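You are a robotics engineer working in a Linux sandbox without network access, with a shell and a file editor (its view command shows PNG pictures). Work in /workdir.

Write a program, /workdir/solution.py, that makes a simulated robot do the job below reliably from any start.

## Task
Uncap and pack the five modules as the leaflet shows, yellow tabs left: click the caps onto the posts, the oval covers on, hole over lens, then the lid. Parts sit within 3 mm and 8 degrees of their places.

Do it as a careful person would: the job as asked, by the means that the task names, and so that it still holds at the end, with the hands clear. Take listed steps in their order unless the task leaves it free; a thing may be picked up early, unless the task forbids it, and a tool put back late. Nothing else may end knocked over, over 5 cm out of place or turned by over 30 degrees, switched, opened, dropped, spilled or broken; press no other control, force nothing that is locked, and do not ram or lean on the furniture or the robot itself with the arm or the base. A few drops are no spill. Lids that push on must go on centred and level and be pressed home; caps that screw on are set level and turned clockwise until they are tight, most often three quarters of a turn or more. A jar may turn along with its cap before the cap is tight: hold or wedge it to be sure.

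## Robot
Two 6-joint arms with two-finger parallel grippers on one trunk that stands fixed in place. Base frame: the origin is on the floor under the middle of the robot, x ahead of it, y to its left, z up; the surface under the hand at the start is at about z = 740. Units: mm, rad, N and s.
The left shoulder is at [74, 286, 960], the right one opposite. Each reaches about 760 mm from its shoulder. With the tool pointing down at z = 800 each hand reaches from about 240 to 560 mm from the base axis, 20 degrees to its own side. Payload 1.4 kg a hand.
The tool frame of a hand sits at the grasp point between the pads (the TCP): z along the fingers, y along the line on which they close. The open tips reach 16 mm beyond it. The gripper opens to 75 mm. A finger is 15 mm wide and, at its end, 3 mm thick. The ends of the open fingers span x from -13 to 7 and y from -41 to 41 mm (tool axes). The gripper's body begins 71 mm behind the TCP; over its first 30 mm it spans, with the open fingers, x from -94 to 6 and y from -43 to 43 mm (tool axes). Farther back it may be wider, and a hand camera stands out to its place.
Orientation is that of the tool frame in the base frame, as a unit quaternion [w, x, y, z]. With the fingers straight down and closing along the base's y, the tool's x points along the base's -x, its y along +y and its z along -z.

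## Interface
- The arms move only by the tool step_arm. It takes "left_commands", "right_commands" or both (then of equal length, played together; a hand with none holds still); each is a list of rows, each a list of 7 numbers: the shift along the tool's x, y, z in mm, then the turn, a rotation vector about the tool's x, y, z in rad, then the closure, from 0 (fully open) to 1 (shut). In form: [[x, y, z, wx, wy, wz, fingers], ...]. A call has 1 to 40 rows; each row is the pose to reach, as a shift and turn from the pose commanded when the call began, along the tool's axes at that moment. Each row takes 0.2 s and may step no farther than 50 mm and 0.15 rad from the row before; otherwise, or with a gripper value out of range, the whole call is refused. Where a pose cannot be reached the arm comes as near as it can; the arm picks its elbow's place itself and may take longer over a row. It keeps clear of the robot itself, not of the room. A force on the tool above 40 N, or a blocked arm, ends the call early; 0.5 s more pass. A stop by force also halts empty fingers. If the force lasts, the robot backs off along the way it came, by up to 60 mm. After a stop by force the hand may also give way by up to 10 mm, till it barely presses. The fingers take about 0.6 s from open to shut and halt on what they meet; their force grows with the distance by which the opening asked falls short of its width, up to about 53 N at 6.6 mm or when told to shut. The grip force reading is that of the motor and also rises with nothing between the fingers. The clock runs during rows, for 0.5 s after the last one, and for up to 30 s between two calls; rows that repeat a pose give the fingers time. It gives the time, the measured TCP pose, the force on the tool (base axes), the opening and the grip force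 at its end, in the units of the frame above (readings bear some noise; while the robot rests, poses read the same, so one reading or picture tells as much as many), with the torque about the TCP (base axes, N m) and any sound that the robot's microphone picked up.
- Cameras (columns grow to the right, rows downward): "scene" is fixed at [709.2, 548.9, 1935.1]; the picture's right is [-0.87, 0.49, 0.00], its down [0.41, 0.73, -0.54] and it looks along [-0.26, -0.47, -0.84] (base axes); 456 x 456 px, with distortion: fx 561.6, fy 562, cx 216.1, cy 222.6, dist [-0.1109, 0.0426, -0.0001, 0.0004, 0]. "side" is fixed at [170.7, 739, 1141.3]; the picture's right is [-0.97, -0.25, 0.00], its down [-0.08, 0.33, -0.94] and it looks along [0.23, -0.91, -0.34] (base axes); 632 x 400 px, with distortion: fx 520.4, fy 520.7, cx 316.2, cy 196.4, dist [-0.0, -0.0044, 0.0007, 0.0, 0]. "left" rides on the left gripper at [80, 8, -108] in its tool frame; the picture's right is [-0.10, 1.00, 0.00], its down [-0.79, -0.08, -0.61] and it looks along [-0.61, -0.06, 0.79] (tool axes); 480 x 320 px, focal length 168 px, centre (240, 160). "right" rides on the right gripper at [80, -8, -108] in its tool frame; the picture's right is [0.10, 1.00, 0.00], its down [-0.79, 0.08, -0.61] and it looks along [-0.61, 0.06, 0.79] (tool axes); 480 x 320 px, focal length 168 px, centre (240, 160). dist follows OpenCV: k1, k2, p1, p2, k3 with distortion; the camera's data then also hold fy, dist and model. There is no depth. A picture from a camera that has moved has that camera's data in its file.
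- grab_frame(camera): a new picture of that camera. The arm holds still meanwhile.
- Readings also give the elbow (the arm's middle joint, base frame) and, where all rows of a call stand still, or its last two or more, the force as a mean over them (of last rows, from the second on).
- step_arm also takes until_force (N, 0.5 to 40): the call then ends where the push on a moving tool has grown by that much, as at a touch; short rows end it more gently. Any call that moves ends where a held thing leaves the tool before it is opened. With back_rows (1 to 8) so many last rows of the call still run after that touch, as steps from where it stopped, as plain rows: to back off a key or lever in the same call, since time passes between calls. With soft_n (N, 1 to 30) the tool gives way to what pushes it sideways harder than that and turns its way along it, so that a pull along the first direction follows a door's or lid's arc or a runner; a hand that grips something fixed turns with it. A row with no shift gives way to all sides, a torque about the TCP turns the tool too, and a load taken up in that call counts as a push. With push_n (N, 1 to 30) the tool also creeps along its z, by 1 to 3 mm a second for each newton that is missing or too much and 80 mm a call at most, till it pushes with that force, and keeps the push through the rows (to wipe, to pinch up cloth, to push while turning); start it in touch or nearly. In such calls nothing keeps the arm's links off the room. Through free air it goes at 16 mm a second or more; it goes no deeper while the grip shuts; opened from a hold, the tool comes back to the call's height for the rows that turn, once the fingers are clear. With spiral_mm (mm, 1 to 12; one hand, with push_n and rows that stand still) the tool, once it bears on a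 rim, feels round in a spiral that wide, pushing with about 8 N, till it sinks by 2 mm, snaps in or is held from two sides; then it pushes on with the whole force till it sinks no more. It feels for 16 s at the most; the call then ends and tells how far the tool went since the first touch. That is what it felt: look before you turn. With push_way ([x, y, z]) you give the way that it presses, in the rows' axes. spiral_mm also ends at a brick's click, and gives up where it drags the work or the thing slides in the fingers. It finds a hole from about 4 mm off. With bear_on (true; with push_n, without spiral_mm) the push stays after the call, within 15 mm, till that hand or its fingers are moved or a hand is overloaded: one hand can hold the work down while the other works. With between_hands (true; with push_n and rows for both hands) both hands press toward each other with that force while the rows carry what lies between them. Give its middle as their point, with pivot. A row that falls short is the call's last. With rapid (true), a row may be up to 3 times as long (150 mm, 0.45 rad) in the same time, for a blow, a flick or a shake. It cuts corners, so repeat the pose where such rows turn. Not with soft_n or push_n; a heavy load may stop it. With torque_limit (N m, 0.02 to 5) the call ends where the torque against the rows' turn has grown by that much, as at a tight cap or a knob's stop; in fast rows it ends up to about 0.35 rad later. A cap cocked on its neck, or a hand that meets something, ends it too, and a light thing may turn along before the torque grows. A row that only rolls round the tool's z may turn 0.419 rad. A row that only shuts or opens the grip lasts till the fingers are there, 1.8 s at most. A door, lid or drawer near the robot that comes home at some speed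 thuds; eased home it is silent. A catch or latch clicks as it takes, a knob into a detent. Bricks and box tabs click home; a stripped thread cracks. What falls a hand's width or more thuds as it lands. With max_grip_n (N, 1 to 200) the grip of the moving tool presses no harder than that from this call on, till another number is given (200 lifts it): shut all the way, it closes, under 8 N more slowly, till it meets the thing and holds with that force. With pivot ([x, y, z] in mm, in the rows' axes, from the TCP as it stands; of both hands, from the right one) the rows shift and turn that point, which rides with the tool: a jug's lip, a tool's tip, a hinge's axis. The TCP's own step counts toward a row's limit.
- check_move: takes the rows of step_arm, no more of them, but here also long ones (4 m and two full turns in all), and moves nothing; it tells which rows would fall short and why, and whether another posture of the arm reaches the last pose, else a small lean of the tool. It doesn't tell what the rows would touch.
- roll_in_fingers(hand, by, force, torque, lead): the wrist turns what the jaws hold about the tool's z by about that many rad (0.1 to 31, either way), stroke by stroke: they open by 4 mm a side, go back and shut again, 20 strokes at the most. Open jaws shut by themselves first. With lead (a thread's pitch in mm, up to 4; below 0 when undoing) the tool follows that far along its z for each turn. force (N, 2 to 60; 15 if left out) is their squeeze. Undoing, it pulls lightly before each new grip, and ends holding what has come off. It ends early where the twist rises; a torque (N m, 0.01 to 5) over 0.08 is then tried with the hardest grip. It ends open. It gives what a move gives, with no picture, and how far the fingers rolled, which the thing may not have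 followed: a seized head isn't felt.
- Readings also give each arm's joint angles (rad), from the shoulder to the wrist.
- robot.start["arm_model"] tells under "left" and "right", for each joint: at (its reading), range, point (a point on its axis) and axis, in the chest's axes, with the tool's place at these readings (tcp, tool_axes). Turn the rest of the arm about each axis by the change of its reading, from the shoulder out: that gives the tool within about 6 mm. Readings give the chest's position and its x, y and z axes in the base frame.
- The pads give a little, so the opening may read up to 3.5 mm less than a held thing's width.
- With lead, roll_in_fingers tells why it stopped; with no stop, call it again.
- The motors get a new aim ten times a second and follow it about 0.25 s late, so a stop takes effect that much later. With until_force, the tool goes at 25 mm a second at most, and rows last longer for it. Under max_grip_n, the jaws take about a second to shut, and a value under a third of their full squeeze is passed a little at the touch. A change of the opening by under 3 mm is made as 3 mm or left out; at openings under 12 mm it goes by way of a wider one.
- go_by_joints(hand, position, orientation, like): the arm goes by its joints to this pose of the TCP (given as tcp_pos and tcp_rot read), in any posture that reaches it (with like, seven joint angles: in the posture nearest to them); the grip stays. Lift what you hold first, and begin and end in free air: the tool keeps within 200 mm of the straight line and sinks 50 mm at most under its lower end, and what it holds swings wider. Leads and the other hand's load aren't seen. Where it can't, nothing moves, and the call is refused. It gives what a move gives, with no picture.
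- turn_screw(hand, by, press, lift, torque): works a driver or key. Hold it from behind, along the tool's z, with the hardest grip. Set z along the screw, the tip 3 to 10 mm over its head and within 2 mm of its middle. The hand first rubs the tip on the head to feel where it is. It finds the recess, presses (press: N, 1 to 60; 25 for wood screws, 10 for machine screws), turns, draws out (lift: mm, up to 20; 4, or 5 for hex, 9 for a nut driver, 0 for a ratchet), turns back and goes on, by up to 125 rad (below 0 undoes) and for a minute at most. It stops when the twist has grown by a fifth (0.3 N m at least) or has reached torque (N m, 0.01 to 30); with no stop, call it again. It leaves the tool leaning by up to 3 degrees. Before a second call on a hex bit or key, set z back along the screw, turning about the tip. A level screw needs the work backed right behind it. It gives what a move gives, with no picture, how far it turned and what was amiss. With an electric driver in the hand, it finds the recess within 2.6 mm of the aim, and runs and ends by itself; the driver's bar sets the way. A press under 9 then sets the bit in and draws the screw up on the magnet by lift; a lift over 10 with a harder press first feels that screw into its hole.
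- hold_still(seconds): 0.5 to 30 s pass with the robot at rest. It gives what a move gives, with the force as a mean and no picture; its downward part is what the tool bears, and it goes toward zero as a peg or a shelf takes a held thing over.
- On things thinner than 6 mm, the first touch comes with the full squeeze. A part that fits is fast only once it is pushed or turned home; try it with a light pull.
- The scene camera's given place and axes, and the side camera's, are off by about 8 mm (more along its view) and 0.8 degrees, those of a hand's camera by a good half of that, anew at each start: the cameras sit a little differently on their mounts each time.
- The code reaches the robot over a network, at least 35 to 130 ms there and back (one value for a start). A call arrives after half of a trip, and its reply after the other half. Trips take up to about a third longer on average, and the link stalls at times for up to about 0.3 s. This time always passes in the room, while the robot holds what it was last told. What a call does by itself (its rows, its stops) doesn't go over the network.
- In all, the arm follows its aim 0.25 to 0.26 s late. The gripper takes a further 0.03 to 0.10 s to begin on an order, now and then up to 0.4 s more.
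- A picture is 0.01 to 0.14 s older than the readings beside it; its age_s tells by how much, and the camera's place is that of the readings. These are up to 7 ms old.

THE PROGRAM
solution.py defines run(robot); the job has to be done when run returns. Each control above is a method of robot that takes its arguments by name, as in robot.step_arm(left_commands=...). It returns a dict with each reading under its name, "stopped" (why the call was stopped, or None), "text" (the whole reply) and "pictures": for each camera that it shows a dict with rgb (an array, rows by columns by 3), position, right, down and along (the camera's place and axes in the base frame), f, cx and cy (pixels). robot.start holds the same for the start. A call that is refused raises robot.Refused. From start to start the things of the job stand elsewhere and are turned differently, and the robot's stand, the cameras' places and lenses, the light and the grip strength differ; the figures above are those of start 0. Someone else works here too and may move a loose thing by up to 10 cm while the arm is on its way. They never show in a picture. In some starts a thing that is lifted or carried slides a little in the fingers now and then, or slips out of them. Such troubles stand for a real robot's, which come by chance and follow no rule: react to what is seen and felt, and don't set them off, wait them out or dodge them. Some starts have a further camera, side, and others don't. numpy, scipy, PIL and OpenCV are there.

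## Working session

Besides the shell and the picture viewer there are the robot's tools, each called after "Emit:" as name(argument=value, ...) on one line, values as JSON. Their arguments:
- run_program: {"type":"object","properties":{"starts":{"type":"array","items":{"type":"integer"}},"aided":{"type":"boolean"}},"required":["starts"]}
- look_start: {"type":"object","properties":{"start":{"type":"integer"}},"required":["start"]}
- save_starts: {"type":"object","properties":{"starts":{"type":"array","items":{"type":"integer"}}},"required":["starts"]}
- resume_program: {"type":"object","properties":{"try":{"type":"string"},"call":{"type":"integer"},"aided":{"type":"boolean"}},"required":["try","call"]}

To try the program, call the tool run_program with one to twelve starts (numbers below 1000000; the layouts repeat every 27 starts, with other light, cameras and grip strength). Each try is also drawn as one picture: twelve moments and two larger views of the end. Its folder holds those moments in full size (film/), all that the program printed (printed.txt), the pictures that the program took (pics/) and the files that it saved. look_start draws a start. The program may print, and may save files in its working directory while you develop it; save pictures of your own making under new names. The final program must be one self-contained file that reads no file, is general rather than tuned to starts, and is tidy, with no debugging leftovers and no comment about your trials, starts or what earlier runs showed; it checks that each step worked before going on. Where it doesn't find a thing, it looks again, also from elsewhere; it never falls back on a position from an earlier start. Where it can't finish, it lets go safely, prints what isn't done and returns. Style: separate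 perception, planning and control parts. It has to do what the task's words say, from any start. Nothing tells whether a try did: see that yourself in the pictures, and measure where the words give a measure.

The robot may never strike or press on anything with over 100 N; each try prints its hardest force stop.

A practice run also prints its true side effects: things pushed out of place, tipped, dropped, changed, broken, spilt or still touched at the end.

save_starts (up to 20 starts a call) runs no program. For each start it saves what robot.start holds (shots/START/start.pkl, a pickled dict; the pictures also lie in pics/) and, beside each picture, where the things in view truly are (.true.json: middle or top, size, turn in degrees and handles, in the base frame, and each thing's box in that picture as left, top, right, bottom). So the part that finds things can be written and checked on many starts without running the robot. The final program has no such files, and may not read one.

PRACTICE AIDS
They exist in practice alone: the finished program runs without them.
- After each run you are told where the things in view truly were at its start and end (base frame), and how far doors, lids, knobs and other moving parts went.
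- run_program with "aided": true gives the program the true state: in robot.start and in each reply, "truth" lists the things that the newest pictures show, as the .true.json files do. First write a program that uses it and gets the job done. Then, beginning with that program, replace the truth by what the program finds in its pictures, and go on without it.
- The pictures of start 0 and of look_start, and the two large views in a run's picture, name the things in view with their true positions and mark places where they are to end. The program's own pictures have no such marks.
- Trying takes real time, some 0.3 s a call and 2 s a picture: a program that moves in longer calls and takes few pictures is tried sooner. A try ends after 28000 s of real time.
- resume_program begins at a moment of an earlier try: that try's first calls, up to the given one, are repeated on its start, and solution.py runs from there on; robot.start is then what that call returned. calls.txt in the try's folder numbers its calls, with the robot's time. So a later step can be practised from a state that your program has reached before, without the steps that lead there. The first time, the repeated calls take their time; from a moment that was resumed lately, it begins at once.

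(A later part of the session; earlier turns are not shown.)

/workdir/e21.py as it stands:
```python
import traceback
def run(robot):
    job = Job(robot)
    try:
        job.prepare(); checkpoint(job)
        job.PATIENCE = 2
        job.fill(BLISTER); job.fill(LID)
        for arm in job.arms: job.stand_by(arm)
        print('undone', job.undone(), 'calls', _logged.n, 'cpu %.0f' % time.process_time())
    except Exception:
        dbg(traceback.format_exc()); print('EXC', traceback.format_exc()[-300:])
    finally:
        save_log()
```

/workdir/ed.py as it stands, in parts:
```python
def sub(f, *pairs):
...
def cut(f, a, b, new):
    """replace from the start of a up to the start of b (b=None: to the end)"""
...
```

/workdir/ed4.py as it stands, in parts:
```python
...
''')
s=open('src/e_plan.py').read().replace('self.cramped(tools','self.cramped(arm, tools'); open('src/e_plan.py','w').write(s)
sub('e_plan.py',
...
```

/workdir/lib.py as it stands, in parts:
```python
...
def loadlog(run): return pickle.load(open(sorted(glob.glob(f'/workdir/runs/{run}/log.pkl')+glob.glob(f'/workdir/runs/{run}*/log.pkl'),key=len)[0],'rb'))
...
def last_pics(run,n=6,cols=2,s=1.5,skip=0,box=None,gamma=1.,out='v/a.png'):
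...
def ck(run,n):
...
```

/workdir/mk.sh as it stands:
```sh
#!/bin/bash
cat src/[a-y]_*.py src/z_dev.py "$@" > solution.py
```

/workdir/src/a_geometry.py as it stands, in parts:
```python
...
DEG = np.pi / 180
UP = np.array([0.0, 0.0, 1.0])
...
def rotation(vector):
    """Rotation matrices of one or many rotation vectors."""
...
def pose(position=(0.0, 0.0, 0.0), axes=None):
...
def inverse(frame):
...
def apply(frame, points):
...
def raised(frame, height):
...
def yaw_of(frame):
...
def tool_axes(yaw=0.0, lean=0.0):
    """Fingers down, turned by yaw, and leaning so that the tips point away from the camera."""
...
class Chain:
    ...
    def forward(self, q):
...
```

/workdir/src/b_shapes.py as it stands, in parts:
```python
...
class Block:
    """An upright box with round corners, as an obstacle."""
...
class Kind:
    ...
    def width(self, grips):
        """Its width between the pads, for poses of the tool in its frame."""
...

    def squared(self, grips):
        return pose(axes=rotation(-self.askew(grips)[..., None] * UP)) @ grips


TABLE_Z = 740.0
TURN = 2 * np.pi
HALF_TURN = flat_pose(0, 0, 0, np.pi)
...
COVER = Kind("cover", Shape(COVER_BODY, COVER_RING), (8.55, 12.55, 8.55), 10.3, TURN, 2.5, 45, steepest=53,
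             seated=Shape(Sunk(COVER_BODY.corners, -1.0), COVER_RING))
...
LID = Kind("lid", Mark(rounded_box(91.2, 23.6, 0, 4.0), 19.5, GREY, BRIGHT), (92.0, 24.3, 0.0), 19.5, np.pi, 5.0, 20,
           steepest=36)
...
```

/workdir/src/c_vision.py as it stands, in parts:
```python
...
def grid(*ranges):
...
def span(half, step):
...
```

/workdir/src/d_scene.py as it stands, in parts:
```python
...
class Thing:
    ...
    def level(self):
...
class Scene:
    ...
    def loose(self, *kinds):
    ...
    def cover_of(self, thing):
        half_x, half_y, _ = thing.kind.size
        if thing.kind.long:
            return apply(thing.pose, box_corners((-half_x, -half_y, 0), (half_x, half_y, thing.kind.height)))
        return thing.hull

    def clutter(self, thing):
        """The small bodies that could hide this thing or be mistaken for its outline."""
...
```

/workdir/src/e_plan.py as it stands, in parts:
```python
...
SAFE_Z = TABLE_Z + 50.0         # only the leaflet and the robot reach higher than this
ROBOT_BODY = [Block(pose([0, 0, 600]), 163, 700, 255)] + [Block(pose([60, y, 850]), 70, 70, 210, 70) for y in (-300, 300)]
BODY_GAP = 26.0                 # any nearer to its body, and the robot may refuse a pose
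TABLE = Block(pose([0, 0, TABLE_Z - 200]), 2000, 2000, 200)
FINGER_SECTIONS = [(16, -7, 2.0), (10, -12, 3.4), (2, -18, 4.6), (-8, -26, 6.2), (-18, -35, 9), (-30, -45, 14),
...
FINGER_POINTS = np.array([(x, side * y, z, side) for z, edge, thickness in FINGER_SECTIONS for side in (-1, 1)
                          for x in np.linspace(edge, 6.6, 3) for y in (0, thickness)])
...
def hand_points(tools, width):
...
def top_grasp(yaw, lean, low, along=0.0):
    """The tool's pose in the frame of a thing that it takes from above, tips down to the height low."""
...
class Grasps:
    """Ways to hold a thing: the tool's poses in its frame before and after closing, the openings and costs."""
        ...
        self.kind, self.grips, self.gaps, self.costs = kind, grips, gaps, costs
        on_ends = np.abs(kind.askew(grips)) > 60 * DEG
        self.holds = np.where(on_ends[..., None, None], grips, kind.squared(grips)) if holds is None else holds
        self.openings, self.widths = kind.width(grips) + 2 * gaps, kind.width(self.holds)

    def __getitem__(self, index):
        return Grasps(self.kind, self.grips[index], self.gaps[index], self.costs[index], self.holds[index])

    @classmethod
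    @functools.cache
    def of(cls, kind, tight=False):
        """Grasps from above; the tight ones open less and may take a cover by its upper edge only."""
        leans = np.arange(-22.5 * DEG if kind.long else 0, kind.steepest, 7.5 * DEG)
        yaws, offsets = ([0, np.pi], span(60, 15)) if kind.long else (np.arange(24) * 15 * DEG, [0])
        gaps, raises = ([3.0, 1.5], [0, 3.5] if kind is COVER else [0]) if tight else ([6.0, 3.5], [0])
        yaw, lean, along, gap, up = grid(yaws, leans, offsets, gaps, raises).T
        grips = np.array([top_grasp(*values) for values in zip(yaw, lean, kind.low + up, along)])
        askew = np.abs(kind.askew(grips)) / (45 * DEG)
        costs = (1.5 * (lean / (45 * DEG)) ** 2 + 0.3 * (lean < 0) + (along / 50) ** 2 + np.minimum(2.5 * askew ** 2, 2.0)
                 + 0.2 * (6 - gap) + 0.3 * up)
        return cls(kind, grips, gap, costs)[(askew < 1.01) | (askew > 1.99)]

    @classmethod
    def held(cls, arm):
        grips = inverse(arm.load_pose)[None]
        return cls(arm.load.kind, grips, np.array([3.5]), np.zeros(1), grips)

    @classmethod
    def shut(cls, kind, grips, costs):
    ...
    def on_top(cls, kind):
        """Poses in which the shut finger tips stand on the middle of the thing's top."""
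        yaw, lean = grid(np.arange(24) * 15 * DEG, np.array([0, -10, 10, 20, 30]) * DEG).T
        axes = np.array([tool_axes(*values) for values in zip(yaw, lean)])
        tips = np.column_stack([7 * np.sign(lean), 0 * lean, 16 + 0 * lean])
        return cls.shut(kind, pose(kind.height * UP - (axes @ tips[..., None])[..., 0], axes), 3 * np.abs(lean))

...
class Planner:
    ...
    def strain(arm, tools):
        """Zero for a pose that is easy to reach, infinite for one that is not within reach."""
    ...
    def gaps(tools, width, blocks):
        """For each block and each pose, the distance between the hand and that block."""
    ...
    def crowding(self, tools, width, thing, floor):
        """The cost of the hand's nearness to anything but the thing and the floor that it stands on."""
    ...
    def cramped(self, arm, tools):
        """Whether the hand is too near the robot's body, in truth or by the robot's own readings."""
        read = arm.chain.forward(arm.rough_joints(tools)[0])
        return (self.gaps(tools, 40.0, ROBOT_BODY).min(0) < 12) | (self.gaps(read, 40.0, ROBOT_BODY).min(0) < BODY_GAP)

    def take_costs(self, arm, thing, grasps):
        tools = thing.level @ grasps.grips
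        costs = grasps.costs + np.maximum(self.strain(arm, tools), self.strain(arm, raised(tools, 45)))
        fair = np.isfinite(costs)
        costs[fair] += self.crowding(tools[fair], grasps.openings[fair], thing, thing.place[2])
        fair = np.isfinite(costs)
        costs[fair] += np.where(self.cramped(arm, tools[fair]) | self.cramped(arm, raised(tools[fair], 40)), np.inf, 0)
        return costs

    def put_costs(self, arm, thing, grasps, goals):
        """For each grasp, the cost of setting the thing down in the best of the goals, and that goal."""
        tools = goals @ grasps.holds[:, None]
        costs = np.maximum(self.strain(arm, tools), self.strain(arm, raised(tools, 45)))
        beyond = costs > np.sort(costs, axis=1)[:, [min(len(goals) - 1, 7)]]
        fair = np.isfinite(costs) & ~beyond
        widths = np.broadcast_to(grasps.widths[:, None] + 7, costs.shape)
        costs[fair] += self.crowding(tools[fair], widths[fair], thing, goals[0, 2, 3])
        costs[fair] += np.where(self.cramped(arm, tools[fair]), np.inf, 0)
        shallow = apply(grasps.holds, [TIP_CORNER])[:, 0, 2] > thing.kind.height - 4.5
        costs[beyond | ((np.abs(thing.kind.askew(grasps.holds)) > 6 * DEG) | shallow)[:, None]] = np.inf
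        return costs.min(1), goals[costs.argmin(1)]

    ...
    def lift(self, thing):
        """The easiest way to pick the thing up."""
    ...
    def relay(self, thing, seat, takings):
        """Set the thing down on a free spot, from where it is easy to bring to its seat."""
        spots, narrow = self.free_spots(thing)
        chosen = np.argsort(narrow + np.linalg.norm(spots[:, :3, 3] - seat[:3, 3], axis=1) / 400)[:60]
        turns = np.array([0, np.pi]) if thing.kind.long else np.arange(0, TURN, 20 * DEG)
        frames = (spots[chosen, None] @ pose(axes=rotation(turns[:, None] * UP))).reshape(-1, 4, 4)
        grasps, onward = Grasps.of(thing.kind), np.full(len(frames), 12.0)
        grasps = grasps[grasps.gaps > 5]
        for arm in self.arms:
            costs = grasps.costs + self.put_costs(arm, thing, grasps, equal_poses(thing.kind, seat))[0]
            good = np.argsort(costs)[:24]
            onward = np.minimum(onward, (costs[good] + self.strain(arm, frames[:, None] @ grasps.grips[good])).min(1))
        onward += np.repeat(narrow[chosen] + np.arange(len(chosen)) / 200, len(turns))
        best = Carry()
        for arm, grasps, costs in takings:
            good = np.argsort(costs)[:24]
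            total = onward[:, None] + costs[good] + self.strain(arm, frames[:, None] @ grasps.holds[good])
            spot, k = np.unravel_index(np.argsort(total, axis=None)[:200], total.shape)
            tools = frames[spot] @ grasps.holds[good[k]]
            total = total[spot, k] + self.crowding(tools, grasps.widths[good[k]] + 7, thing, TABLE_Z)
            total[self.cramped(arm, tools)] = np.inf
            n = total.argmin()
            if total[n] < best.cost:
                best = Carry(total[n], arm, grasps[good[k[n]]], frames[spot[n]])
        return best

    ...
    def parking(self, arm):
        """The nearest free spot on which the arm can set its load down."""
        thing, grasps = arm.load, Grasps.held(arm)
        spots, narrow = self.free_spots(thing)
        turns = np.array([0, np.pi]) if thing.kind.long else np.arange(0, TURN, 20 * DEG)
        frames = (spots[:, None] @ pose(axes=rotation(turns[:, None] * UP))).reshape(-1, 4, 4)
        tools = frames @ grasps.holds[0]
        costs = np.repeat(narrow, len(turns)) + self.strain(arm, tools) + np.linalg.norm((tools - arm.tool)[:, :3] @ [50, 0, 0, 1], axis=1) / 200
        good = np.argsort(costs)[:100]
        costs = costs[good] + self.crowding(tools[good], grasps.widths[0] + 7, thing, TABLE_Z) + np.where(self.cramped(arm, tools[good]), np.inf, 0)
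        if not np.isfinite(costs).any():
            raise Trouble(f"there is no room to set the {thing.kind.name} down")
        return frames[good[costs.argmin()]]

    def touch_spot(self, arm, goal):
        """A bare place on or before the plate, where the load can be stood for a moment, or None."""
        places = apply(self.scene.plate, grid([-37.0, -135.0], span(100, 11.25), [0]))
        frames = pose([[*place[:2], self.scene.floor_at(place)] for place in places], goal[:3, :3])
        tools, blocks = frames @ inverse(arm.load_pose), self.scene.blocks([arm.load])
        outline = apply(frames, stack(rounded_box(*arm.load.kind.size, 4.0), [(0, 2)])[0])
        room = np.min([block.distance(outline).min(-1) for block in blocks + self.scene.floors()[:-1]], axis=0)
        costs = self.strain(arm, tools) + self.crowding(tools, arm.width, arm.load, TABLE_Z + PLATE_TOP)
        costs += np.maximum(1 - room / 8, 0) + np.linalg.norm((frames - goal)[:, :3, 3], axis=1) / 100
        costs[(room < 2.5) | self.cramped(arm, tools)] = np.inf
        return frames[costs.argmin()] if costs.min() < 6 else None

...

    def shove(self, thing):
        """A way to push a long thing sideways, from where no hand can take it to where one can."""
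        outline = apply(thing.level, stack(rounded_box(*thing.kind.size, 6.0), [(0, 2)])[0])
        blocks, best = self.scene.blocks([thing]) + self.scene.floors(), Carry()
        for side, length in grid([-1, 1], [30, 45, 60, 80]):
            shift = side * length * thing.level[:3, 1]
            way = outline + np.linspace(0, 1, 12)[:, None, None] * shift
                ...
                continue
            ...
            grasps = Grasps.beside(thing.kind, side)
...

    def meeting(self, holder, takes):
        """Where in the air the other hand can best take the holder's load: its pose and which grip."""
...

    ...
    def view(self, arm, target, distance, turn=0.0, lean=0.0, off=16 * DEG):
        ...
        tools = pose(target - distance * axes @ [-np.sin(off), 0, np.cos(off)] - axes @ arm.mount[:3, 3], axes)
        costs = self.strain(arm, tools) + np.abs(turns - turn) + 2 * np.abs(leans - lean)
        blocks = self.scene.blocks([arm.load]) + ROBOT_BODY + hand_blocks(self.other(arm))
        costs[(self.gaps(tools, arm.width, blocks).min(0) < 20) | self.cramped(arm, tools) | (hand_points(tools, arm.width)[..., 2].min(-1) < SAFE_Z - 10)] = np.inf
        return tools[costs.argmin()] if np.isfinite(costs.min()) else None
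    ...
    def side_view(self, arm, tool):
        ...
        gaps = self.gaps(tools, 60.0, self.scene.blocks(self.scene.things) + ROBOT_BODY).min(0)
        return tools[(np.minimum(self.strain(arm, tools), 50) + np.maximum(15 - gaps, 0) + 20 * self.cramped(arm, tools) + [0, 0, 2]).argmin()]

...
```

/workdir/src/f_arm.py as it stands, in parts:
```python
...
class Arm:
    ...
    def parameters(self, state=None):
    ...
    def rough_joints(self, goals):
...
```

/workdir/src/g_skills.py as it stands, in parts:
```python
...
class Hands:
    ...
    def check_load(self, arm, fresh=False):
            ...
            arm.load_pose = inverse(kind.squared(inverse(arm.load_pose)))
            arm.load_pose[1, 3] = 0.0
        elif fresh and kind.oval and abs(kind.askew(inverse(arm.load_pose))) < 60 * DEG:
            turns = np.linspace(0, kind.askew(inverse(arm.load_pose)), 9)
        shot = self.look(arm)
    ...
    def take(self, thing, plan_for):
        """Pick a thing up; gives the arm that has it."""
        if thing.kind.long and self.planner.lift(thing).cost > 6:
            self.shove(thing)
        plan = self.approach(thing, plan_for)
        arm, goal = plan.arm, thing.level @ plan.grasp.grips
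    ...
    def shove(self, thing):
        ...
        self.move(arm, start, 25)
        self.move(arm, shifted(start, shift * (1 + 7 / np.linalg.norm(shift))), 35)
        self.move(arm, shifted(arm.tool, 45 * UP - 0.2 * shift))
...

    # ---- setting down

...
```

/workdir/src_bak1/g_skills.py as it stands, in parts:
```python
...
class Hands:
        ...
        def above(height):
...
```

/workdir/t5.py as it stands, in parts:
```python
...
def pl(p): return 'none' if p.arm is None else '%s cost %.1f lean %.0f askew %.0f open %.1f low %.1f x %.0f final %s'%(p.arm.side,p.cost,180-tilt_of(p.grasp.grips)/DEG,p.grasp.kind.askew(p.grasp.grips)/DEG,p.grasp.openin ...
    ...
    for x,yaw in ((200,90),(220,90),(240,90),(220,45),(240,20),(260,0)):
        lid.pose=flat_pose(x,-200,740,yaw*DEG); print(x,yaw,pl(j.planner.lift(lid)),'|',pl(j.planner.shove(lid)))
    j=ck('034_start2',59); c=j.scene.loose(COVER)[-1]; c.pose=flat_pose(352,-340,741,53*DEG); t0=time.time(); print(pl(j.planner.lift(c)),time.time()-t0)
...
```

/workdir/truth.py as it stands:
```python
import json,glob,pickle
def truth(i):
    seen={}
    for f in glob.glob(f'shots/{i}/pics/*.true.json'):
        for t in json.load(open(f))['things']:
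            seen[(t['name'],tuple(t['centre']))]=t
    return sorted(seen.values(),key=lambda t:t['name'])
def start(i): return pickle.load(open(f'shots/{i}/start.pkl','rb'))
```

View /workdir/v/a.png

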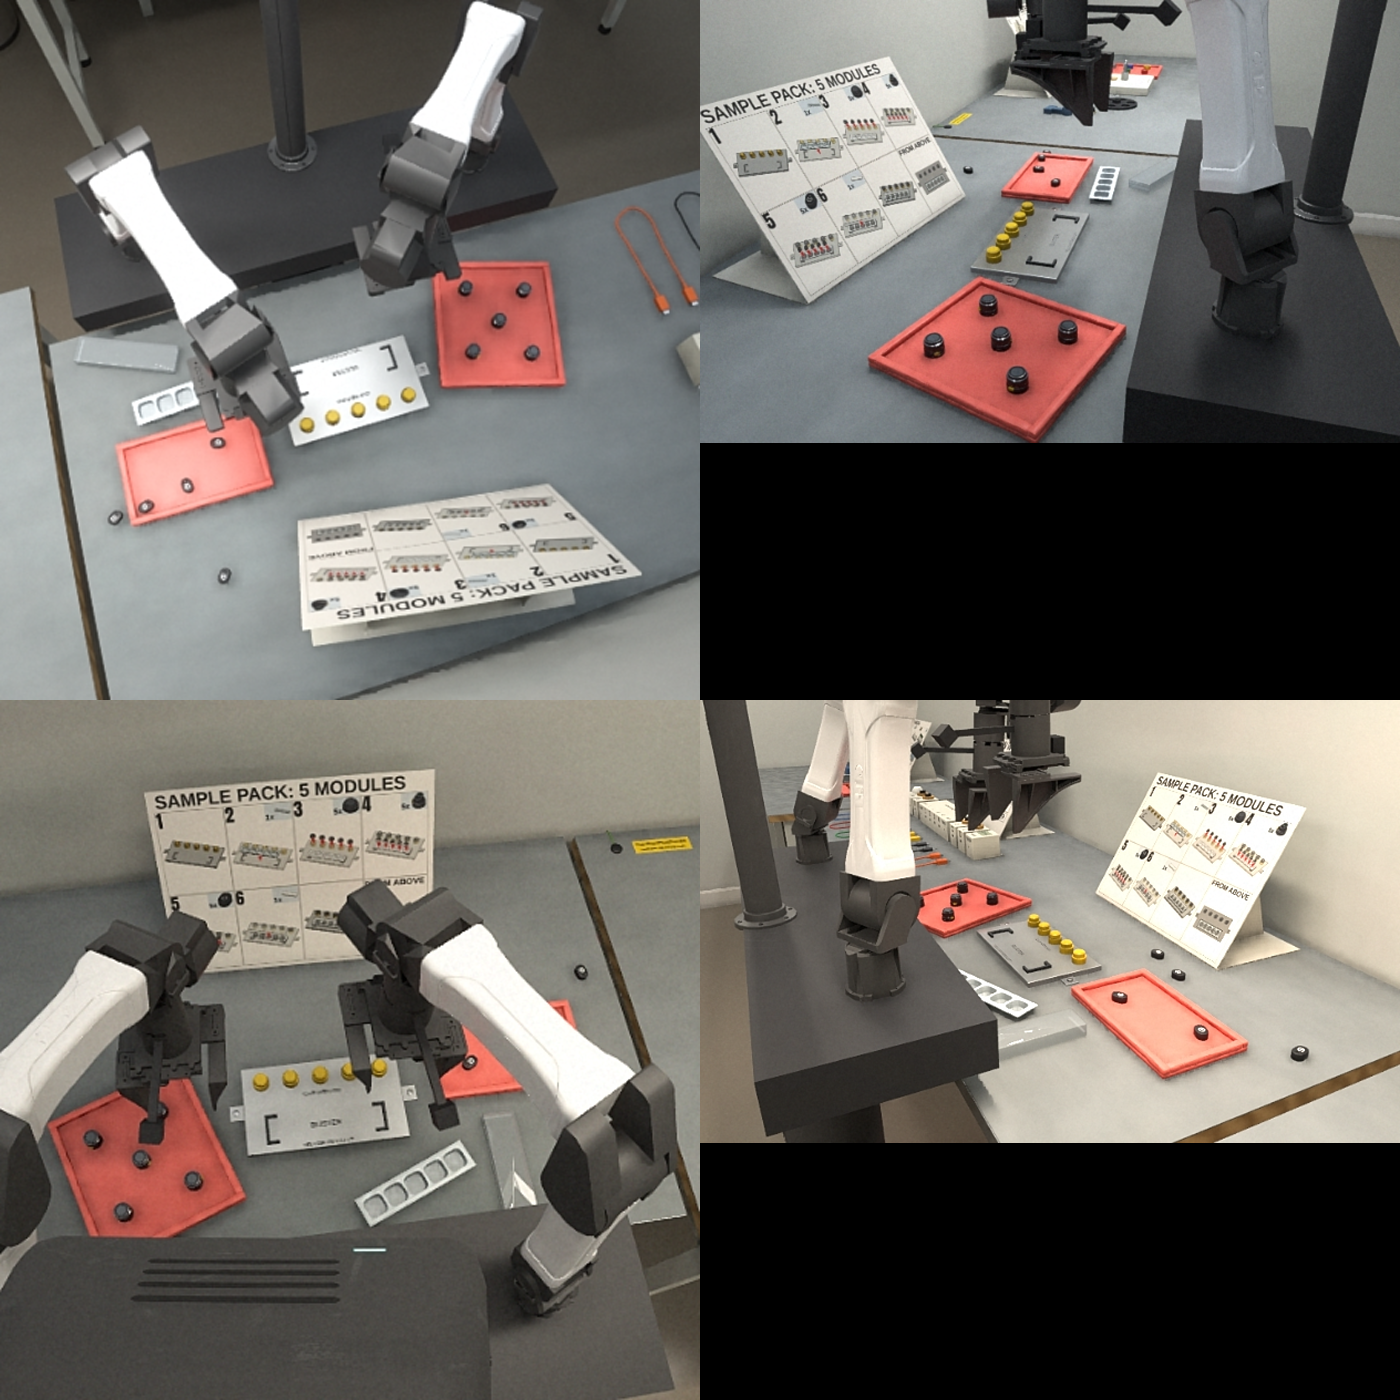

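```bash
cd /workdir; cat ed.py; python - <<'E'
from ed import *
sub('src/e_plan.py','Block(pose([0, 0, 600]), 163, 700, 255)','Block(pose([0, 0, 780]), 163, 700, 75)',
'BODY_GAP = 26.0                 # any nearer to its body, and the robot may refuse a pose\n','',
'''        """Whether the hand is too near the robot's body, in truth or by the robot's own readings."""
        read = arm.chain.forward(arm.rough_joints(tools)[0])
        return (self.gaps(tools, 40.0, ROBOT_BODY).min(0) < 12) | (self.gaps(read, 40.0, ROBOT_BODY).min(0) < BODY_GAP)
''','''        """The cost of the hand's nearness to the robot's body, which the robot judges by its own readings."""
        true, read = (self.gaps(frames, 40.0, ROBOT_BODY).min(0) for frames in (tools, arm.chain.forward(arm.rough_joints(tools)[0])))
        return np.where((true < 10) | (read < 14), np.inf, np.maximum(28 - read, 0) / 3)
''',
'costs[fair] += np.where(self.cramped(arm, tools[fair]) | self.cramped(arm, raised(tools[fair], 40)), np.inf, 0)','costs[fair] += np.maximum(self.cramped(arm, tools[fair]), self.cramped(arm, raised(tools[fair], 40)))',
'costs[fair] += np.where(self.cramped(arm, tools[fair]), np.inf, 0)','costs[fair] += self.cramped(arm, tools[fair])',
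'''thing, TABLE_Z)
            total[self.cramped(arm, tools)] = np.inf
''','''thing, TABLE_Z) + self.cramped(arm, tools)
''',
'np.where(self.cramped(arm, tools[good]), np.inf, 0)','self.cramped(arm, tools[good])',
'''        costs[(room < 2.5) | self.cramped(arm, tools)] = np.inf
''','''        costs += np.where(room < 2.5, np.inf, self.cramped(arm, tools))
''',
'costs = self.strain(arm, tools) + np.abs(turns - turn) + 2 * np.abs(leans - lean)','costs = self.strain(arm, tools) + self.cramped(arm, tools) + np.abs(turns - turn) + 2 * np.abs(leans - lean)',
' | self.cramped(arm, tools) | (hand_points',' | (hand_points',
'''        return tools[(np.minimum(self.strain(arm, tools), 50) + np.maximum(15 - gaps, 0) + 20 * self.cramped(arm, tools) + [0, 0, 2]).argmin()]''',
'''        costs = np.minimum(self.strain(arm, tools) + self.cramped(arm, tools), 50) + np.maximum(15 - gaps, 0)
        return tools[(costs + [0, 0, 2]).argmin()]''',
'span(60, 15)) if kind.long','span(75, 15)) if kind.long')
cut('src/e_plan.py','''    @classmethod
    def beside''','''    @classmethod
    def facing''','''    @classmethod
    def beside(cls, kind, side):
        """Poses in which the shut fingers stand by a long side, ready to push the thing toward this side."""
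        yaw, lean, sway = grid(np.arange(8) * 45 * DEG, span(20 * DEG, 10 * DEG), np.arange(0, 35, 5) * DEG).T
        axes = rotation(np.outer(-side * sway, [1, 0, 0])) @ np.array([tool_axes(*values) for values in zip(yaw, lean)])
        tips = hand_points(pose(axes=axes), 0.0)[:, :len(FINGER_POINTS)]
        height = kind.height - 10 - tips[..., 2].min(1)
        ahead = np.where(tips[..., 2] + height[:, None] < kind.height + 5, side * tips[..., 1], -np.inf).max(1)
        grips = pose(np.column_stack([0 * yaw, -side * (kind.size[1] + 4 + ahead), height]), axes)
        return cls.shut(kind, grips, np.abs(lean) + 2 * sway + np.abs(np.sin(yaw)))

''')
sub('src/g_skills.py','shift * (1 + 7 / np.linalg.norm(shift))','shift * (1 + 5 / np.linalg.norm(shift))')
E
grep -n "cramped" src/*.py | cut -c1-150; python t5.py
```

```text
def sub(f, *pairs):
    f='/workdir/src/'+f if '/' not in f else f
    s=open(f).read()
    for a,b in zip(pairs[::2],pairs[1::2]):
        assert s.count(a)==1,(f,a,s.count(a))
        s=s.replace(a,b)
    open(f,'w').write(s)
def cut(f, a, b, new):
    """replace from the start of a up to the start of b (b=None: to the end)"""
    f='/workdir/src/'+f if '/' not in f else f
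    s=open(f).read(); assert s.count(a)==1,(a,s.count(a)); i=s.index(a); j=len(s) if b is None else s.index(b,i+1)
    open(f,'w').write(s[:i]+new+s[j:])
src/e_plan.py:168:    def cramped(self, arm, tools):
src/e_plan.py:179:        costs[fair] += np.maximum(self.cramped(arm, tools[fair]), self.cramped(arm, raised(tools[fair], 40)))
src/e_plan.py:190:        costs[fair] += self.cramped(arm, tools[fair])
src/e_plan.py:257:            total = total[spot, k] + self.crowding(tools, grasps.widths[good[k]] + 7, thing, TABLE_Z) + self.cramped(arm, tools)
src/e_plan.py:281:        costs = costs[good] + self.crowding(tools[good], grasps.widths[0] + 7, thing, TABLE_Z) + self.cramped(arm, tools[good])
src/e_plan.py:295:        costs += np.where(room < 2.5, np.inf, self.cramped(arm, tools))
src/e_plan.py:363:        costs = self.strain(arm, tools) + self.cramped(arm, tools) + np.abs(turns - turn) + 2 * np.abs(leans - lean)
src/e_plan.py:376:        costs = np.minimum(self.strain(arm, tools) + self.cramped(arm, tools), 50) + np.maximum(15 - gaps, 0)
right cost 6.5 lean 22 askew -0 open 60.6 low 5.0 x 77 final False 0.4382147789001465Traceback (most recent call last):
  File "/workdir/t5.py", line 6, in <module>
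    print(pl(j.planner.lift(lid)),time.time()-t0); p=j.planner.shove(lid); print(pl(p),p.goal[:3,3],time.time()-t0)
                                                                                       ~~~~~~^^^^^^
TypeError: 'NoneType' object is not subscriptable
```

```bash
cd /workdir; cat > t6.py <<'E'
from t5 import *
j=ck('034_start24',88); lid=j.scene.loose(LID)[0]; P=j.planner; arm=j.right
print(lid.place, yaw_of(lid.pose)/DEG)
for side in (-1,1):
    g=Grasps.beside(LID,side); tools=lid.level@g.grips
    st=np.maximum(P.strain(arm,tools),P.strain(arm,raised(tools,45))); cr=P.crowding(tools,g.openings,lid,740); cp=P.cramped(arm,tools); cp2=P.cramped(arm,raised(tools,40))
    print(side,np.isfinite(st).sum(),np.isfinite(cr).sum(),np.isfinite(cp).sum(),np.isfinite(cp2).sum(),np.isfinite(st+cr+cp).sum(),np.isfinite(st+cr+cp+cp2).sum())
    k=np.argsort(st+cr+cp)[:3]; print(apply(tools[k],np.array([[0,0,16.]]))[:,0],(st+cr+cp)[k],P.gaps(raised(tools[k],40),40.,ROBOT_BODY))
E
python t6.py
```

```text
[ 204. -382.  740.] 67.5
-1 187 280 0 0 0 0
[[ 171.51 -374.47  751.89]
 [ 170.62 -374.1   752.06]
 [ 169.78 -373.75  752.21]] [inf inf inf] [[-17.62 -14.86 -15.25]
 [  6.52  13.4   20.69]
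 [ 99.    99.    99.  ]]
1 140 280 13 66 11 11
[[ 235.88 -395.2   751.89]
 [ 236.98 -391.47  751.89]
 [ 234.02 -398.62  751.89]] [0.88 1.14 1.77] [[58.73 41.01 56.87]
 [79.25 77.86 84.27]
 [99.   99.   99.  ]]
```

```bash
cd /workdir; python - <<'E'
from ed import *
sub('src/e_plan.py','def cramped(self, arm, tools):','def cramped(self, arm, tools, width=40.0):',
'(self.gaps(frames, 40.0, ROBOT_BODY)','(self.gaps(frames, width, ROBOT_BODY)',
'costs[fair] += np.maximum(self.cramped(arm, tools[fair]), self.cramped(arm, raised(tools[fair], 40)))',
'costs[fair] += np.max([self.cramped(arm, raised(tools[fair], height), grasps.openings[fair]) for height in (0, 25)], axis=0)')
E
python t5.py
```

```text
right cost 6.5 lean 22 askew -0 open 60.6 low 5.0 x 77 final False 0.4676942825317383Traceback (most recent call last):
  File "/workdir/t5.py", line 6, in <module>
    print(pl(j.planner.lift(lid)),time.time()-t0); p=j.planner.shove(lid); print(pl(p),p.goal[:3,3],time.time()-t0)
                                                                                       ~~~~~~^^^^^^
TypeError: 'NoneType' object is not subscriptable
```

```bash
cd /workdir; cat > t6.py <<'E'
from t5 import *
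j=ck('034_start24',88); lid=j.scene.loose(LID)[0]; P=j.planner; arm=j.right
print(arm.parameters()[:6]/DEG)
g=Grasps.beside(LID,-1); tools=lid.level@g.grips
yaw, lean, sway = grid(np.arange(8) * 45 * DEG, span(20 * DEG, 10 * DEG), np.arange(0, 35, 5) * DEG).T
st=P.strain(arm,tools); true=P.gaps(tools,0.,ROBOT_BODY).min(0); read=P.gaps(arm.chain.forward(arm.rough_joints(tools)[0]),0.,ROBOT_BODY).min(0)
for k in np.argsort(-np.minimum(true,read)+st)[:8]: print(np.array([yaw[k],lean[k],sway[k]])/DEG,apply(tools[k],np.array([0,0,16.])),st[k],true[k],read[k])
E
python t6.py
```

```text
[ 0.34  0.2   0.35  4.66  2.91 -2.01]
[180.  20.  30.] [ 165.1  -371.81  752.45] 0.0 5.458519874949246 -1.4456395968982463
[180.  20.  25.] [ 166.01 -372.19  752.39] 0.0 3.517496111429807 -3.522087561772679
[315.  10.  30.] [ 159.54 -361.46  751.59] 0.0 -1.55526108798216 -3.988793122681983
[315.   0.  20.] [ 159.56 -363.59  751.68] 0.0 -1.6270079621026525 -5.221658993365821
[  0. -20.  30.] [ 164.49 -371.56  752.57] 0.0 7.739129719401785 -5.717579560515077
[315. -10.  10.] [ 159.46 -365.68  751.79] 0.0 -1.8796825477900825 -6.2813017154958
[315. -20.  10.] [ 149.19 -363.49  752.91] 0.0 -6.713616557643178 -5.265525211790987
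[  0. -10.  30.] [ 166.21 -369.36  751.55] 0.0 5.506102232279525 -6.8113637678891905
```

```bash
cd /workdir; python - <<'E'
from ed import *
cut('src/e_plan.py','''    @classmethod
    def beside''','''    @classmethod
    def facing''','')
cut('src/e_plan.py','''    def shove(self''','''    def meeting(''','')
cut('src/g_skills.py','''    def shove(self''','''    # ---- setting down''','')
sub('src/g_skills.py','''        if thing.kind.long and self.planner.lift(thing).cost > 6:
            self.shove(thing)
''','','''        arm.load_pose[1, 3] = 0.0

    def let_go''','''        if thing.kind.long:
            arm.load_pose = inverse(thing.kind.squared(inverse(arm.load_pose)))
        arm.load_pose[1, 3] = 0.0

    def let_go''')
cut('src/e_plan.py','''        """Grasps from above; the tight''','''    @classmethod
    def held''','''        """Grasps from above. The tight ones open less, take a cover by its upper edge, or tilt away to the side."""
        leans = np.arange(-22.5 * DEG if kind.long else 0, kind.steepest, 7.5 * DEG)
        yaws, offsets = ([0, np.pi], span(75, 15)) if kind.long else (np.arange(24) * 15 * DEG, [0])
        gaps = [6.0, 3.5] if not tight else [3.5] if kind is LID else [3.0, 1.5]
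        raises = [0, 3.5] if tight and kind is COVER else [0]
        sways = np.array([-13, -7, 7, 13]) * DEG if tight and kind is LID else [0]
        yaw, lean, along, gap, up, sway = grid(yaws, leans, offsets, gaps, raises, sways).T
        grips = np.array([top_grasp(*values) for values in zip(yaw, lean, 0 * up, along)])
        grips = pose(np.outer(kind.low + up + 20 * np.abs(sway), UP), rotation(np.outer(sway, [1, 0, 0]))) @ grips
        askew = np.abs(kind.askew(grips)) / (45 * DEG)
        costs = (1.5 * (lean / (45 * DEG)) ** 2 + 0.3 * (lean < 0) + (along / 50) ** 2 + np.minimum(2.5 * askew ** 2, 2.0)
                 + 0.2 * (6 - gap) + 0.3 * up + 60 * sway ** 2)
        return cls(kind, grips, gap, costs)[(askew < 1.01) | (askew > 1.99)]

''')
cut('src/e_plan.py','''    @classmethod
    def shut''','''    @classmethod
    def on_top''','')
sub('src/e_plan.py','''        return cls.shut(kind, pose(kind.height * UP - (axes @ tips[..., None])[..., 0], axes), 3 * np.abs(lean))''',
'''        grips = pose(kind.height * UP - (axes @ tips[..., None])[..., 0], axes)
        return cls(kind, grips, -kind.width(grips) / 2, 3 * np.abs(lean))''')
sub('src/b_shapes.py','''    def squared(self, grips):
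''','''    def squared(self, grips):
        """The grips as they will be once the thing has settled between the pads."""
        if self.long:
            turn = np.cross(grips[..., :3, 1] * np.sign(grips[..., 1:2, 1]), [0, 1, 0])
            return pose(grips[..., :3, 3], rotation(turn) @ grips[..., :3, :3])
''')
sub('/workdir/t5.py',"; p=j.planner.shove(lid); print(pl(p),p.goal[:3,3],time.time()-t0)","",",'|',pl(j.planner.shove(lid))","")
E
python t5.py
```

```text
right cost 4.7 lean 24 askew -0 open 55.2 low 7.4 x 77 final False 0.6470034122467041
200 90 none
220 90 left cost 8.3 lean 20 askew 0 open 54.4 low 9.5 x 17 final False
240 90 left cost 2.9 lean 17 askew 0 open 55.2 low 7.4 x 17 final False
220 45 right cost 1.5 lean 22 askew -0 open 60.6 low 5.0 x 47 final False
240 20 right cost 0.8 lean 22 askew -0 open 60.6 low 5.0 x 17 final False
260 0 right cost 0.5 lean 15 askew -0 open 60.6 low 5.0 x 2 final False
right cost 3.8 lean 15 askew 0 open 20.1 low 6.0 x 0 final False 0.39630794525146484
640 right cost 1.8 lean 45 askew 15 open 31.2 low 2.5 x -2 final False
660 right cost 2.4 lean 45 askew 15 open 31.2 low 2.5 x -2 final False
680 right cost 3.5 lean 52 askew 15 open 31.2 low 2.5 x -2 final False
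696 right cost 4.8 lean 52 askew 30 open 33.1 low 2.5 x -4 final False
[([704.0, -36.0, 745.0], 78.0), ([548.0, -216.0, 753.0], -3.0), ([668.0, -91.0, 745.0], 96.0), ([580.0, -262.0, 753.0], 25.0), ([595.0, -303.0, 753.0], -87.0)]
```

```bash
cd /workdir; ./mk.sh e21.py
```

```text
(no output)
```

Emit:
run_program(starts=[24,2], aided=true)

```text
start 24: the program ran to its end; ended at 319 s after 135 calls; force stops 0; side effects: none; picture: runs/036_start24/film.png
truly, at the start (base frame, mm): blister strip middle [310.0, -299.0, 746.0], turned -86.0 degrees; sample module middle [412.0, 304.0, 758.0], turned -71.0 degrees; sample module middle [379.0, 205.0, 758.0], turned -166.0 degrees; sample module middle [338.0, 271.0, 758.0], turned 4.0 degrees; sample module middle [295.0, 338.0, 758.0], turned -126.0 degrees; sample module middle [261.0, 236.0, 758.0], turned 54.0 degrees; round transport cap middle [412.0, 304.0, 765.0], turned -71.0 degrees; oval face cover middle [406.0, -262.0, 753.0], turned 169.0 degrees; round transport cap middle [379.0, 205.0, 765.0], turned -166.0 degrees; oval face cover middle [461.0, -327.0, 753.0], turned 99.0 degrees; round transport cap middle [338.0, 271.0, 765.0], turned 4.0 degrees; oval face cover middle [616.0, -304.0, 745.0], turned 54.0 degrees; round transport cap middle [295.0, 338.0, 765.0], turned -126.0 degrees; oval face cover middle [477.0, -455.0, 745.0], turned 40.0 degrees; round transport cap middle [261.0, 236.0, 765.0], turned 54.0 degrees; oval face cover middle [475.0, -400.0, 753.0], turned 17.0 degrees
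truly, at the end (base frame, mm): blister strip middle [345.0, -20.0, 756.0], turned -90.0 degrees; sample module middle [412.0, 304.0, 758.0], turned -71.0 degrees; sample module middle [379.0, 205.0, 758.0], turned -166.0 degrees; sample module middle [338.0, 271.0, 758.0], turned 4.0 degrees; sample module middle [295.0, 338.0, 758.0], turned -126.0 degrees; sample module middle [261.0, 236.0, 758.0], turned 54.0 degrees; round transport cap middle [412.0, 304.0, 765.0], turned -71.0 degrees; oval face cover middle [406.0, -262.0, 753.0], turned 169.0 degrees; round transport cap middle [379.0, 205.0, 765.0], turned -166.0 degrees; oval face cover middle [461.0, -327.0, 753.0], turned 99.0 degrees; round transport cap middle [338.0, 271.0, 765.0], turned 4.0 degrees; oval face cover middle [616.0, -304.0, 745.0], turned 54.0 degrees; round transport cap middle [295.0, 338.0, 765.0], turned -126.0 degrees; oval face cover middle [477.0, -455.0, 745.0], turned 40.0 degrees; round transport cap middle [261.0, 236.0, 765.0], turned 54.0 degrees; oval face cover middle [475.0, -400.0, 753.0], turned 17.0 degrees
undone ['5 caps on the posts', '5 modules in the pockets', '5 covers on the modules', 'the lid on the blister'] calls 135 cpu 84

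start 2: the program ran to its end; ended at 341 s after 166 calls; force stops 0; side effects: none; picture: runs/036_start2/film.png
truly, at the start (base frame, mm): blister strip middle [353.0, -274.0, 746.0], turned -90.0 degrees; sample module middle [539.0, 374.0, 758.0], turned -53.0 degrees; sample module middle [538.0, 269.0, 758.0], turned -148.0 degrees; sample module middle [479.0, 319.0, 758.0], turned 22.0 degrees; sample module middle [417.0, 369.0, 758.0], turned -108.0 degrees; sample module middle [416.0, 262.0, 758.0], turned 72.0 degrees; round transport cap middle [539.0, 374.0, 765.0], turned -53.0 degrees; oval face cover middle [509.0, -182.0, 745.0], turned -47.0 degrees; round transport cap middle [538.0, 269.0, 765.0], turned -148.0 degrees; oval face cover middle [494.0, -329.0, 753.0], turned 4.0 degrees; round transport cap middle [479.0, 319.0, 765.0], turned 22.0 degrees; oval face cover middle [546.0, -310.0, 753.0], turned 71.0 degrees; round transport cap middle [417.0, 369.0, 765.0], turned -108.0 degrees; oval face cover middle [454.0, -404.0, 753.0], turned 170.0 degrees; round transport cap middle [416.0, 262.0, 765.0], turned 72.0 degrees; oval face cover middle [352.0, -340.0, 747.0], turned 53.0 degrees
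truly, at the end (base frame, mm): blister strip middle [395.0, -16.0, 758.0], turned -90.0 degrees; sample module middle [539.0, 374.0, 758.0], turned -53.0 degrees; sample module middle [538.0, 269.0, 758.0], turned -148.0 degrees; sample module middle [479.0, 319.0, 758.0], turned 22.0 degrees; sample module middle [417.0, 369.0, 758.0], turned -108.0 degrees; sample module middle [416.0, 262.0, 758.0], turned 72.0 degrees; round transport cap middle [539.0, 374.0, 765.0], turned -53.0 degrees; oval face cover middle [509.0, -182.0, 745.0], turned -47.0 degrees; round transport cap middle [538.0, 269.0, 765.0], turned -148.0 degrees; oval face cover middle [494.0, -329.0, 753.0], turned 4.0 degrees; round transport cap middle [479.0, 319.0, 765.0], turned 22.0 degrees; oval face cover middle [546.0, -310.0, 753.0], turned 71.0 degrees; round transport cap middle [417.0, 369.0, 765.0], turned -108.0 degrees; oval face cover middle [454.0, -404.0, 753.0], turned 170.0 degrees; round transport cap middle [416.0, 262.0, 765.0], turned 72.0 degrees; oval face cover middle [416.0, -283.0, 745.0], turned 99.0 degrees
undone ['5 caps on the posts', '5 modules in the pockets', '5 covers on the modules'] calls 166 cpu 66
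```

```bash
cd /workdir; cat > dv.sh <<'E'
#!/bin/bash
# dv.sh RUN [from-pattern]
grep -v "cal \|survey cap\|plate \|checkpoint\|mount" runs/$1*/dev.txt | cut -c1-${W:-170} | sed 's/^ *//; s/  */ /g'
E
chmod +x dv.sh; ./dv.sh 036_start24 | tail -42; echo; ./dv.sh 036_start2/ ; grep -v "cal \|survey cap\|plate \|checkpoint" runs/036_start2/dev.txt | cut -c1-170| sed 's/^ *//; s/  */ /g' | tail -62
```

```text
58 survey cover [ 406.5 -260.7 748.2] yaw 170 err [0.5 1.3 0.3] yaw 0.6 front 0.27
58 survey cover [ 619. -306.9 740.3] yaw 53 err [ 3. -2.9 0.4] yaw -0.6 front 0.18
58 survey cover [ 474.1 -402. 748. ] yaw 23 err [-0.9 -2. 0.2] yaw 5.9 front 0.09
plan blister right cost 0.0 final True lean 8 askew -0 open 55.9 [345.04 -18.77 750. ]
61 recognise blister [ 309.5 -298.7 740.3] yaw 94 err [-0.5 0.4 0.3] yaw -0.3 
63 sight blister [ 310.3 -298.9 739.8] yaw 94 err [ 0.3 0.1 -0.2] yaw -0.3 
65 sight blister [ 310.3 -299.2 739.7] yaw 94 err [ 0.3 -0.2 -0.3] yaw -0.3 
settled [ 0.15 0.5 -0.37]
closed 43.6 expected 45.4
in hand 1 [-0.59 -0.13 -0.53] [-0.14 -0.04 0.68] askew 0.0
72 held blister [ 309.2 -298.6 761.4] yaw 94 err [-0.7 0.4 0.4] yaw -0.4 
deliver blister 0 cost 0.0 True
in hand 1 [ 0.04 -0.03 -0.16] [0.04 0.03 0.02] askew 0.0
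74 held blister [341.8 -17.5 771.3] yaw 90 err [-0.2 1.5 -0.7] yaw -0.5 
in hand 1 [-0.04 0.01 0.06] [-0.02 0. 0.02] askew 0.0
76 held blister [346.9 -19.8 763.6] yaw 90 err [-0.1 1.2 -1.4] yaw -0.4 
80 lined blister [345.1 -18.6 758.1] yaw 90 err [-0.8 1.4 -0.9] yaw -0.2 
lowered [1.45 0.06 1.5 ] [0.5 0.2 2.6]
push 2 [-0.2 1. 5.8] [344.09 -19.04 769.74] 43.6
push 5 [-0.6 -0.9 8.8] [343.63 -19. 768.91] 43.6
88 inspect True True blister [345.1 -18.7 749.7] yaw 90 err [ 0.1 1.3 -0.3] yaw -0.1 
plan lid right cost 6.3 final True lean 13 askew -0 open 54.4 [345.06 -18.73 755.67]
91 recognise lid [ 202.2 -381.8 739. ] yaw 67 
93 sight lid [ 202. -381.7 741. ] yaw 67 
TROUBLE the lid is not where it was
long lid 0.38
found cover [0.34] of 33
120 survey cover [ 458.9 -326.6 749.3] yaw 98 err [-2.1 0.4 1.5] yaw -0.9 front 0.21
120 survey cover [ 403.9 -263. 749.6] yaw 169 err [-2.1 -1. 1.7] yaw 0.2 front 0.27
120 survey cover [ 619.9 -303.2 743.4] yaw 54 err [3.9 0.8 3.6] yaw -0.0 front 0.18
120 survey cover [ 477.9 -400.1 751.5] yaw 16 err [ 2.9 -0.1 3.7] yaw -0.9 front 0.09
120 survey lid [ 202. -382. 740.] yaw 68 
120 survey cover [ 477.4 -455.4 740. ] yaw 42 err [ 0.4 -0.4 0.2] yaw 2.3 front 0.15
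plan lid right cost 7.0 final True lean 24 askew -0 open 55.2 [345.06 -18.73 755.67]
122 recognise lid [ 201.9 -382.3 740.9] yaw 67 
124 sight lid [ 202.8 -382. 740.5] yaw 67 
126 sight lid [ 203. -382.2 740.2] yaw 67 
settled [-2.76 -2.32 2.19]
closed 18.4 expected 48.7
TROUBLE the fingers did not close on the lid
plan lid right cost 6.3 final True lean 24 askew -0 open 55.2 [345.06 -18.73 755.67]
TROUBLE the lid is not where it was

59 survey lid [ 266. -278. 740.] yaw 104 
59 survey cover [ 494. -329.3 748. ] yaw 3 err [ 0. -0.3 0.1] yaw -0.9 front 0.39
59 survey cover [ 546.6 -308.5 748.1] yaw 70 err [0.6 1.5 0.3] yaw -1.0 front 0.56
59 survey cover [ 453.3 -404.7 748. ] yaw 170 err [-0.7 -0.7 0.2] yaw 0.2 front 0.50
59 survey cover [ 508.9 -179.9 740.1] yaw -46 err [-0.1 2.1 0.3] yaw 0.6 front 0.29
59 survey cover [ 352. -340.3 741. ] yaw 53 err [ 0. -0.3 -0.8] yaw 0.4 front 0.56
plan cover right cost 3.6 final False lean 8 askew 0 open 20.1 None
61 recognise cover [ 352. -339. 740.] yaw 54 err [-0. 1. -1.9] yaw 0.8 front 1.49
63 sight cover [ 352.2 -337.4 741.8] yaw 53 err [ 0.2 2.6 -0.1] yaw -0.2 front 1.91
65 sight cover [ 352. -337.2 741.8] yaw 53 err [-0. 2.8 -0. ] yaw -0.1 front 2.31
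settled [ 0.06 -0.05 -0.49]
closed 16.8 expected 17.1
in hand 1 [-0.6 -0.01 -1.54] [-0.59 -0.02 0.05] askew -0.6
71 held cover [ 352. -336.7 764.8] yaw 53 err [-0.1 2.4 -0.1] yaw 0.9 front 2.31
78 recognise cover [ 414. -280.7 742. ] yaw 99 err [-2. 2.3 2.1] yaw -0.2 front 3.70
plan blister right cost 0.0 final True lean 8 askew -0 open 55.9 [394.08 -20.49 750. ]
80 recognise blister [ 353.3 -271.3 740.1] yaw 90 err [-0.7 2.6 0.1] yaw -0.3 
82 sight blister [ 352.4 -272.1 740.5] yaw 90 err [-1.6 1.9 0.5] yaw -0.3 
84 sight blister [ 352.6 -272.2 740.8] yaw 90 err [-1.4 1.7 0.8] yaw -0.3 
settled [-2.05 -0.55 -0.5 ]
closed 43.4 expected 43.9
in hand 1 [ 0.21 -0.04 -0.5 ] [-0.05 -0.06 0.13] askew 0.0
91 held blister [ 349.1 -272.7 763.5] yaw 90 err [-1.9 1.2 0.5] yaw -0.1 
deliver blister 0 cost 0.0 True
in hand 1 [-0.01 0.01 -0.02] [ 0.05 0.01 -0.02] askew 0.0
93 held blister [391.9 -15.5 773.1] yaw 91 err [-1.1 -0.5 -0.9] yaw -0.3 
in hand 1 [-0.01 0.01 0.04] [ 0. -0.08 0.05] askew 0.0
95 held blister [395.3 -19. 762.7] yaw 90 err [-0.7 -1. -1.3] yaw 0.0 
96 lined blister [393.8 -20.4 758.3] yaw 90 err [-1.2 -0.4 -0.7] yaw 0.0 
lowered [ 0.38 -0.64 1.37] [0.4 0.8 1.3]
push 2 [0. 1. 5.7] [394.22 -21.95 770.4 ] 43.4
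push 5 [1.1 1. 9.4] [394.02 -22.13 770.06] 43.4
104 inspect True True blister [393.9 -20.6 749.9] yaw 90 err [-1. -0.6 -0.1] yaw -0.2 
plan lid right cost 0.0 final True lean 8 askew -0 open 60.6 [393.95 -20.63 755.9 ]
TROUBLE the lid is not where it was
long lid 0.50
132 survey cover [ 493. -326.3 747.7] yaw 4 err [-1. 2.7 -0.2] yaw 0.0 front 0.39
132 survey cover [ 544.5 -308.3 748.4] yaw 71 err [-1.5 1.7 0.5] yaw -0.4 front 0.56
132 survey cover [ 451.3 -401.5 748.9] yaw 167 err [-2.7 2.5 1. ] yaw -2.5 front 0.50
132 survey cover [ 507.4 -182.4 739.6] yaw -46 err [-1.6 -0.4 -0.2] yaw 0.8 front 0.29
132 survey cover [ 414.1 -282.3 742.5] yaw 99 err [-1.9 0.7 2.6] yaw 0.2 front 3.70
132 survey lid [ 242. -366. 740.] yaw 104 
plan lid right cost 0.7 final True lean 0 askew 0 open 60.6 [393.95 -20.63 755.9 ]
134 recognise lid [ 244.1 -363.4 742. ] yaw 104 
136 sight lid [ 244. -363.4 742.5] yaw 104 
138 sight lid [ 244.1 -363.1 742.7] yaw 104 
settled [ 0.85 -0.65 0.72]
closed 48.7 expected 48.8
in hand 1 [ 0.25 -0.11 -0.18] [-0.44 0.24 0.02] askew 0.0
145 held lid [ 244.1 -362.7 765.4] yaw 104 
deliver lid 0 cost 0.0 True
in hand 1 [-0. 0.07 0.12] [ 0.11 0.52 -0.12] askew -0.0
149 held lid [392.2 -18.2 791.9] yaw -90 
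in hand 1 [-0. 0.03 -0.02] [0.06 0.04 0.04] askew -0.0
151 held lid [393.2 -19.9 779.7] yaw -90 
155 lined lid [391.2 -23.5 773. ] yaw -91 
lowered [-0.39 0.46 3.24] [0.4 0.6 2.4]
push 2 [1.4 2.2 5.8] [394.02 10.95 780.29] 48.7
push 4 [0.3 0.9 7.2] [393.92 10.83 779.73] 48.7
push 6 [-0.6 0.3 8.1] [393.87 11.17 779.29] 48.7
push 8 [ 0.4 -1.3 8.4] [393.66 12.35 773.06] 49.0
165 inspect True True lid [392.3 -16.8 755.2] yaw 92 grep: runs/036_start2/*/dev.txt: No such file or directory
```

```bash
cd /workdir; cat > dv.sh <<'E'
#!/bin/bash
f=runs/$1/dev.txt; [ -f $f ] || f=$(ls runs/$1*/dev.txt | head -1)
grep -v "cal \|survey cap\|survey cover\|plate \|checkpoint\|mount" $f | cut -c1-${W:-170} | sed 's/^ *//; s/  */ /g'
E
ls runs/036_start2/film | tail -4; python -c "
from lib import *
L=loadlog('036_start2')
for e in L[148:]:
    t=[ (np.round(t['centre'],1).tolist(),t['yaw'],t.get('size'),t.get('foot_top_z')) for t in e['reply'].get('truth',[]) if t['name'].startswith('blister')]
    print(e['n'],e['name'],t,e['reply'].get('heard'))
last_pics('036_start2',4,2,2,box=(60,20,420,300))
"
```

```text
08_216s.png
09_256s.png
10_291s.png
11_341s.png
149 grab_frame [([395.0, -20.0, 756.0], -90.0, [179.0, 44.0, 12.0], [750.0, 761.0])] None
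150 step_arm [([395.0, -20.0, 756.0], -90.0, [179.0, 44.0, 12.0], [750.0, 761.0])] None
151 grab_frame [([395.0, -20.0, 756.0], -90.0, [179.0, 44.0, 12.0], [750.0, 761.0])] None
152 step_arm [([395.0, -20.0, 756.0], -90.0, [179.0, 44.0, 12.0], [750.0, 761.0])] None
153 step_arm [([395.0, -20.0, 756.0], -90.0, [179.0, 44.0, 12.0], [750.0, 761.0])] None
154 step_arm [([395.0, -20.0, 756.0], -90.0, [179.0, 44.0, 12.0], [750.0, 761.0])] None
155 step_arm [([395.0, -20.0, 756.0], -90.0, [179.0, 44.0, 12.0], [750.0, 761.0])] None
156 step_arm [([395.0, -21.0, 756.0], -90.0, [179.0, 44.0, 12.0], [750.0, 763.0])] None
157 step_arm [([395.0, -21.0, 756.0], -90.0, [179.0, 44.0, 12.0], [750.0, 761.0])] None
158 step_arm [([395.0, -21.0, 756.0], -90.0, [179.0, 44.0, 12.0], [750.0, 762.0])] None
159 step_arm [([395.0, -21.0, 756.0], -90.0, [179.0, 44.0, 12.0], [750.0, 762.0])] None
160 step_arm [([395.0, -19.0, 759.0], -90.0, [179.0, 44.0, 12.0], [750.0, 768.0])] None
161 step_arm [([395.0, -16.0, 759.0], -90.0, [179.0, 44.0, 12.0], [750.0, 768.0])] None
162 step_arm [([395.0, -16.0, 758.0], -90.0, [179.0, 44.0, 12.0], [750.0, 767.0])] None
163 step_arm [([395.0, -16.0, 758.0], -90.0, [179.0, 44.0, 12.0], [750.0, 767.0])] None
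164 step_arm [([395.0, -16.0, 758.0], -90.0, [179.0, 44.0, 12.0], [750.0, 767.0])] None
165 grab_frame [([395.0, -16.0, 758.0], -90.0, [179.0, 44.0, 12.0], [750.0, 767.0])] None
166 step_arm [([395.0, -16.0, 758.0], -90.0, [179.0, 44.0, 12.0], [750.0, 767.0])] None
```

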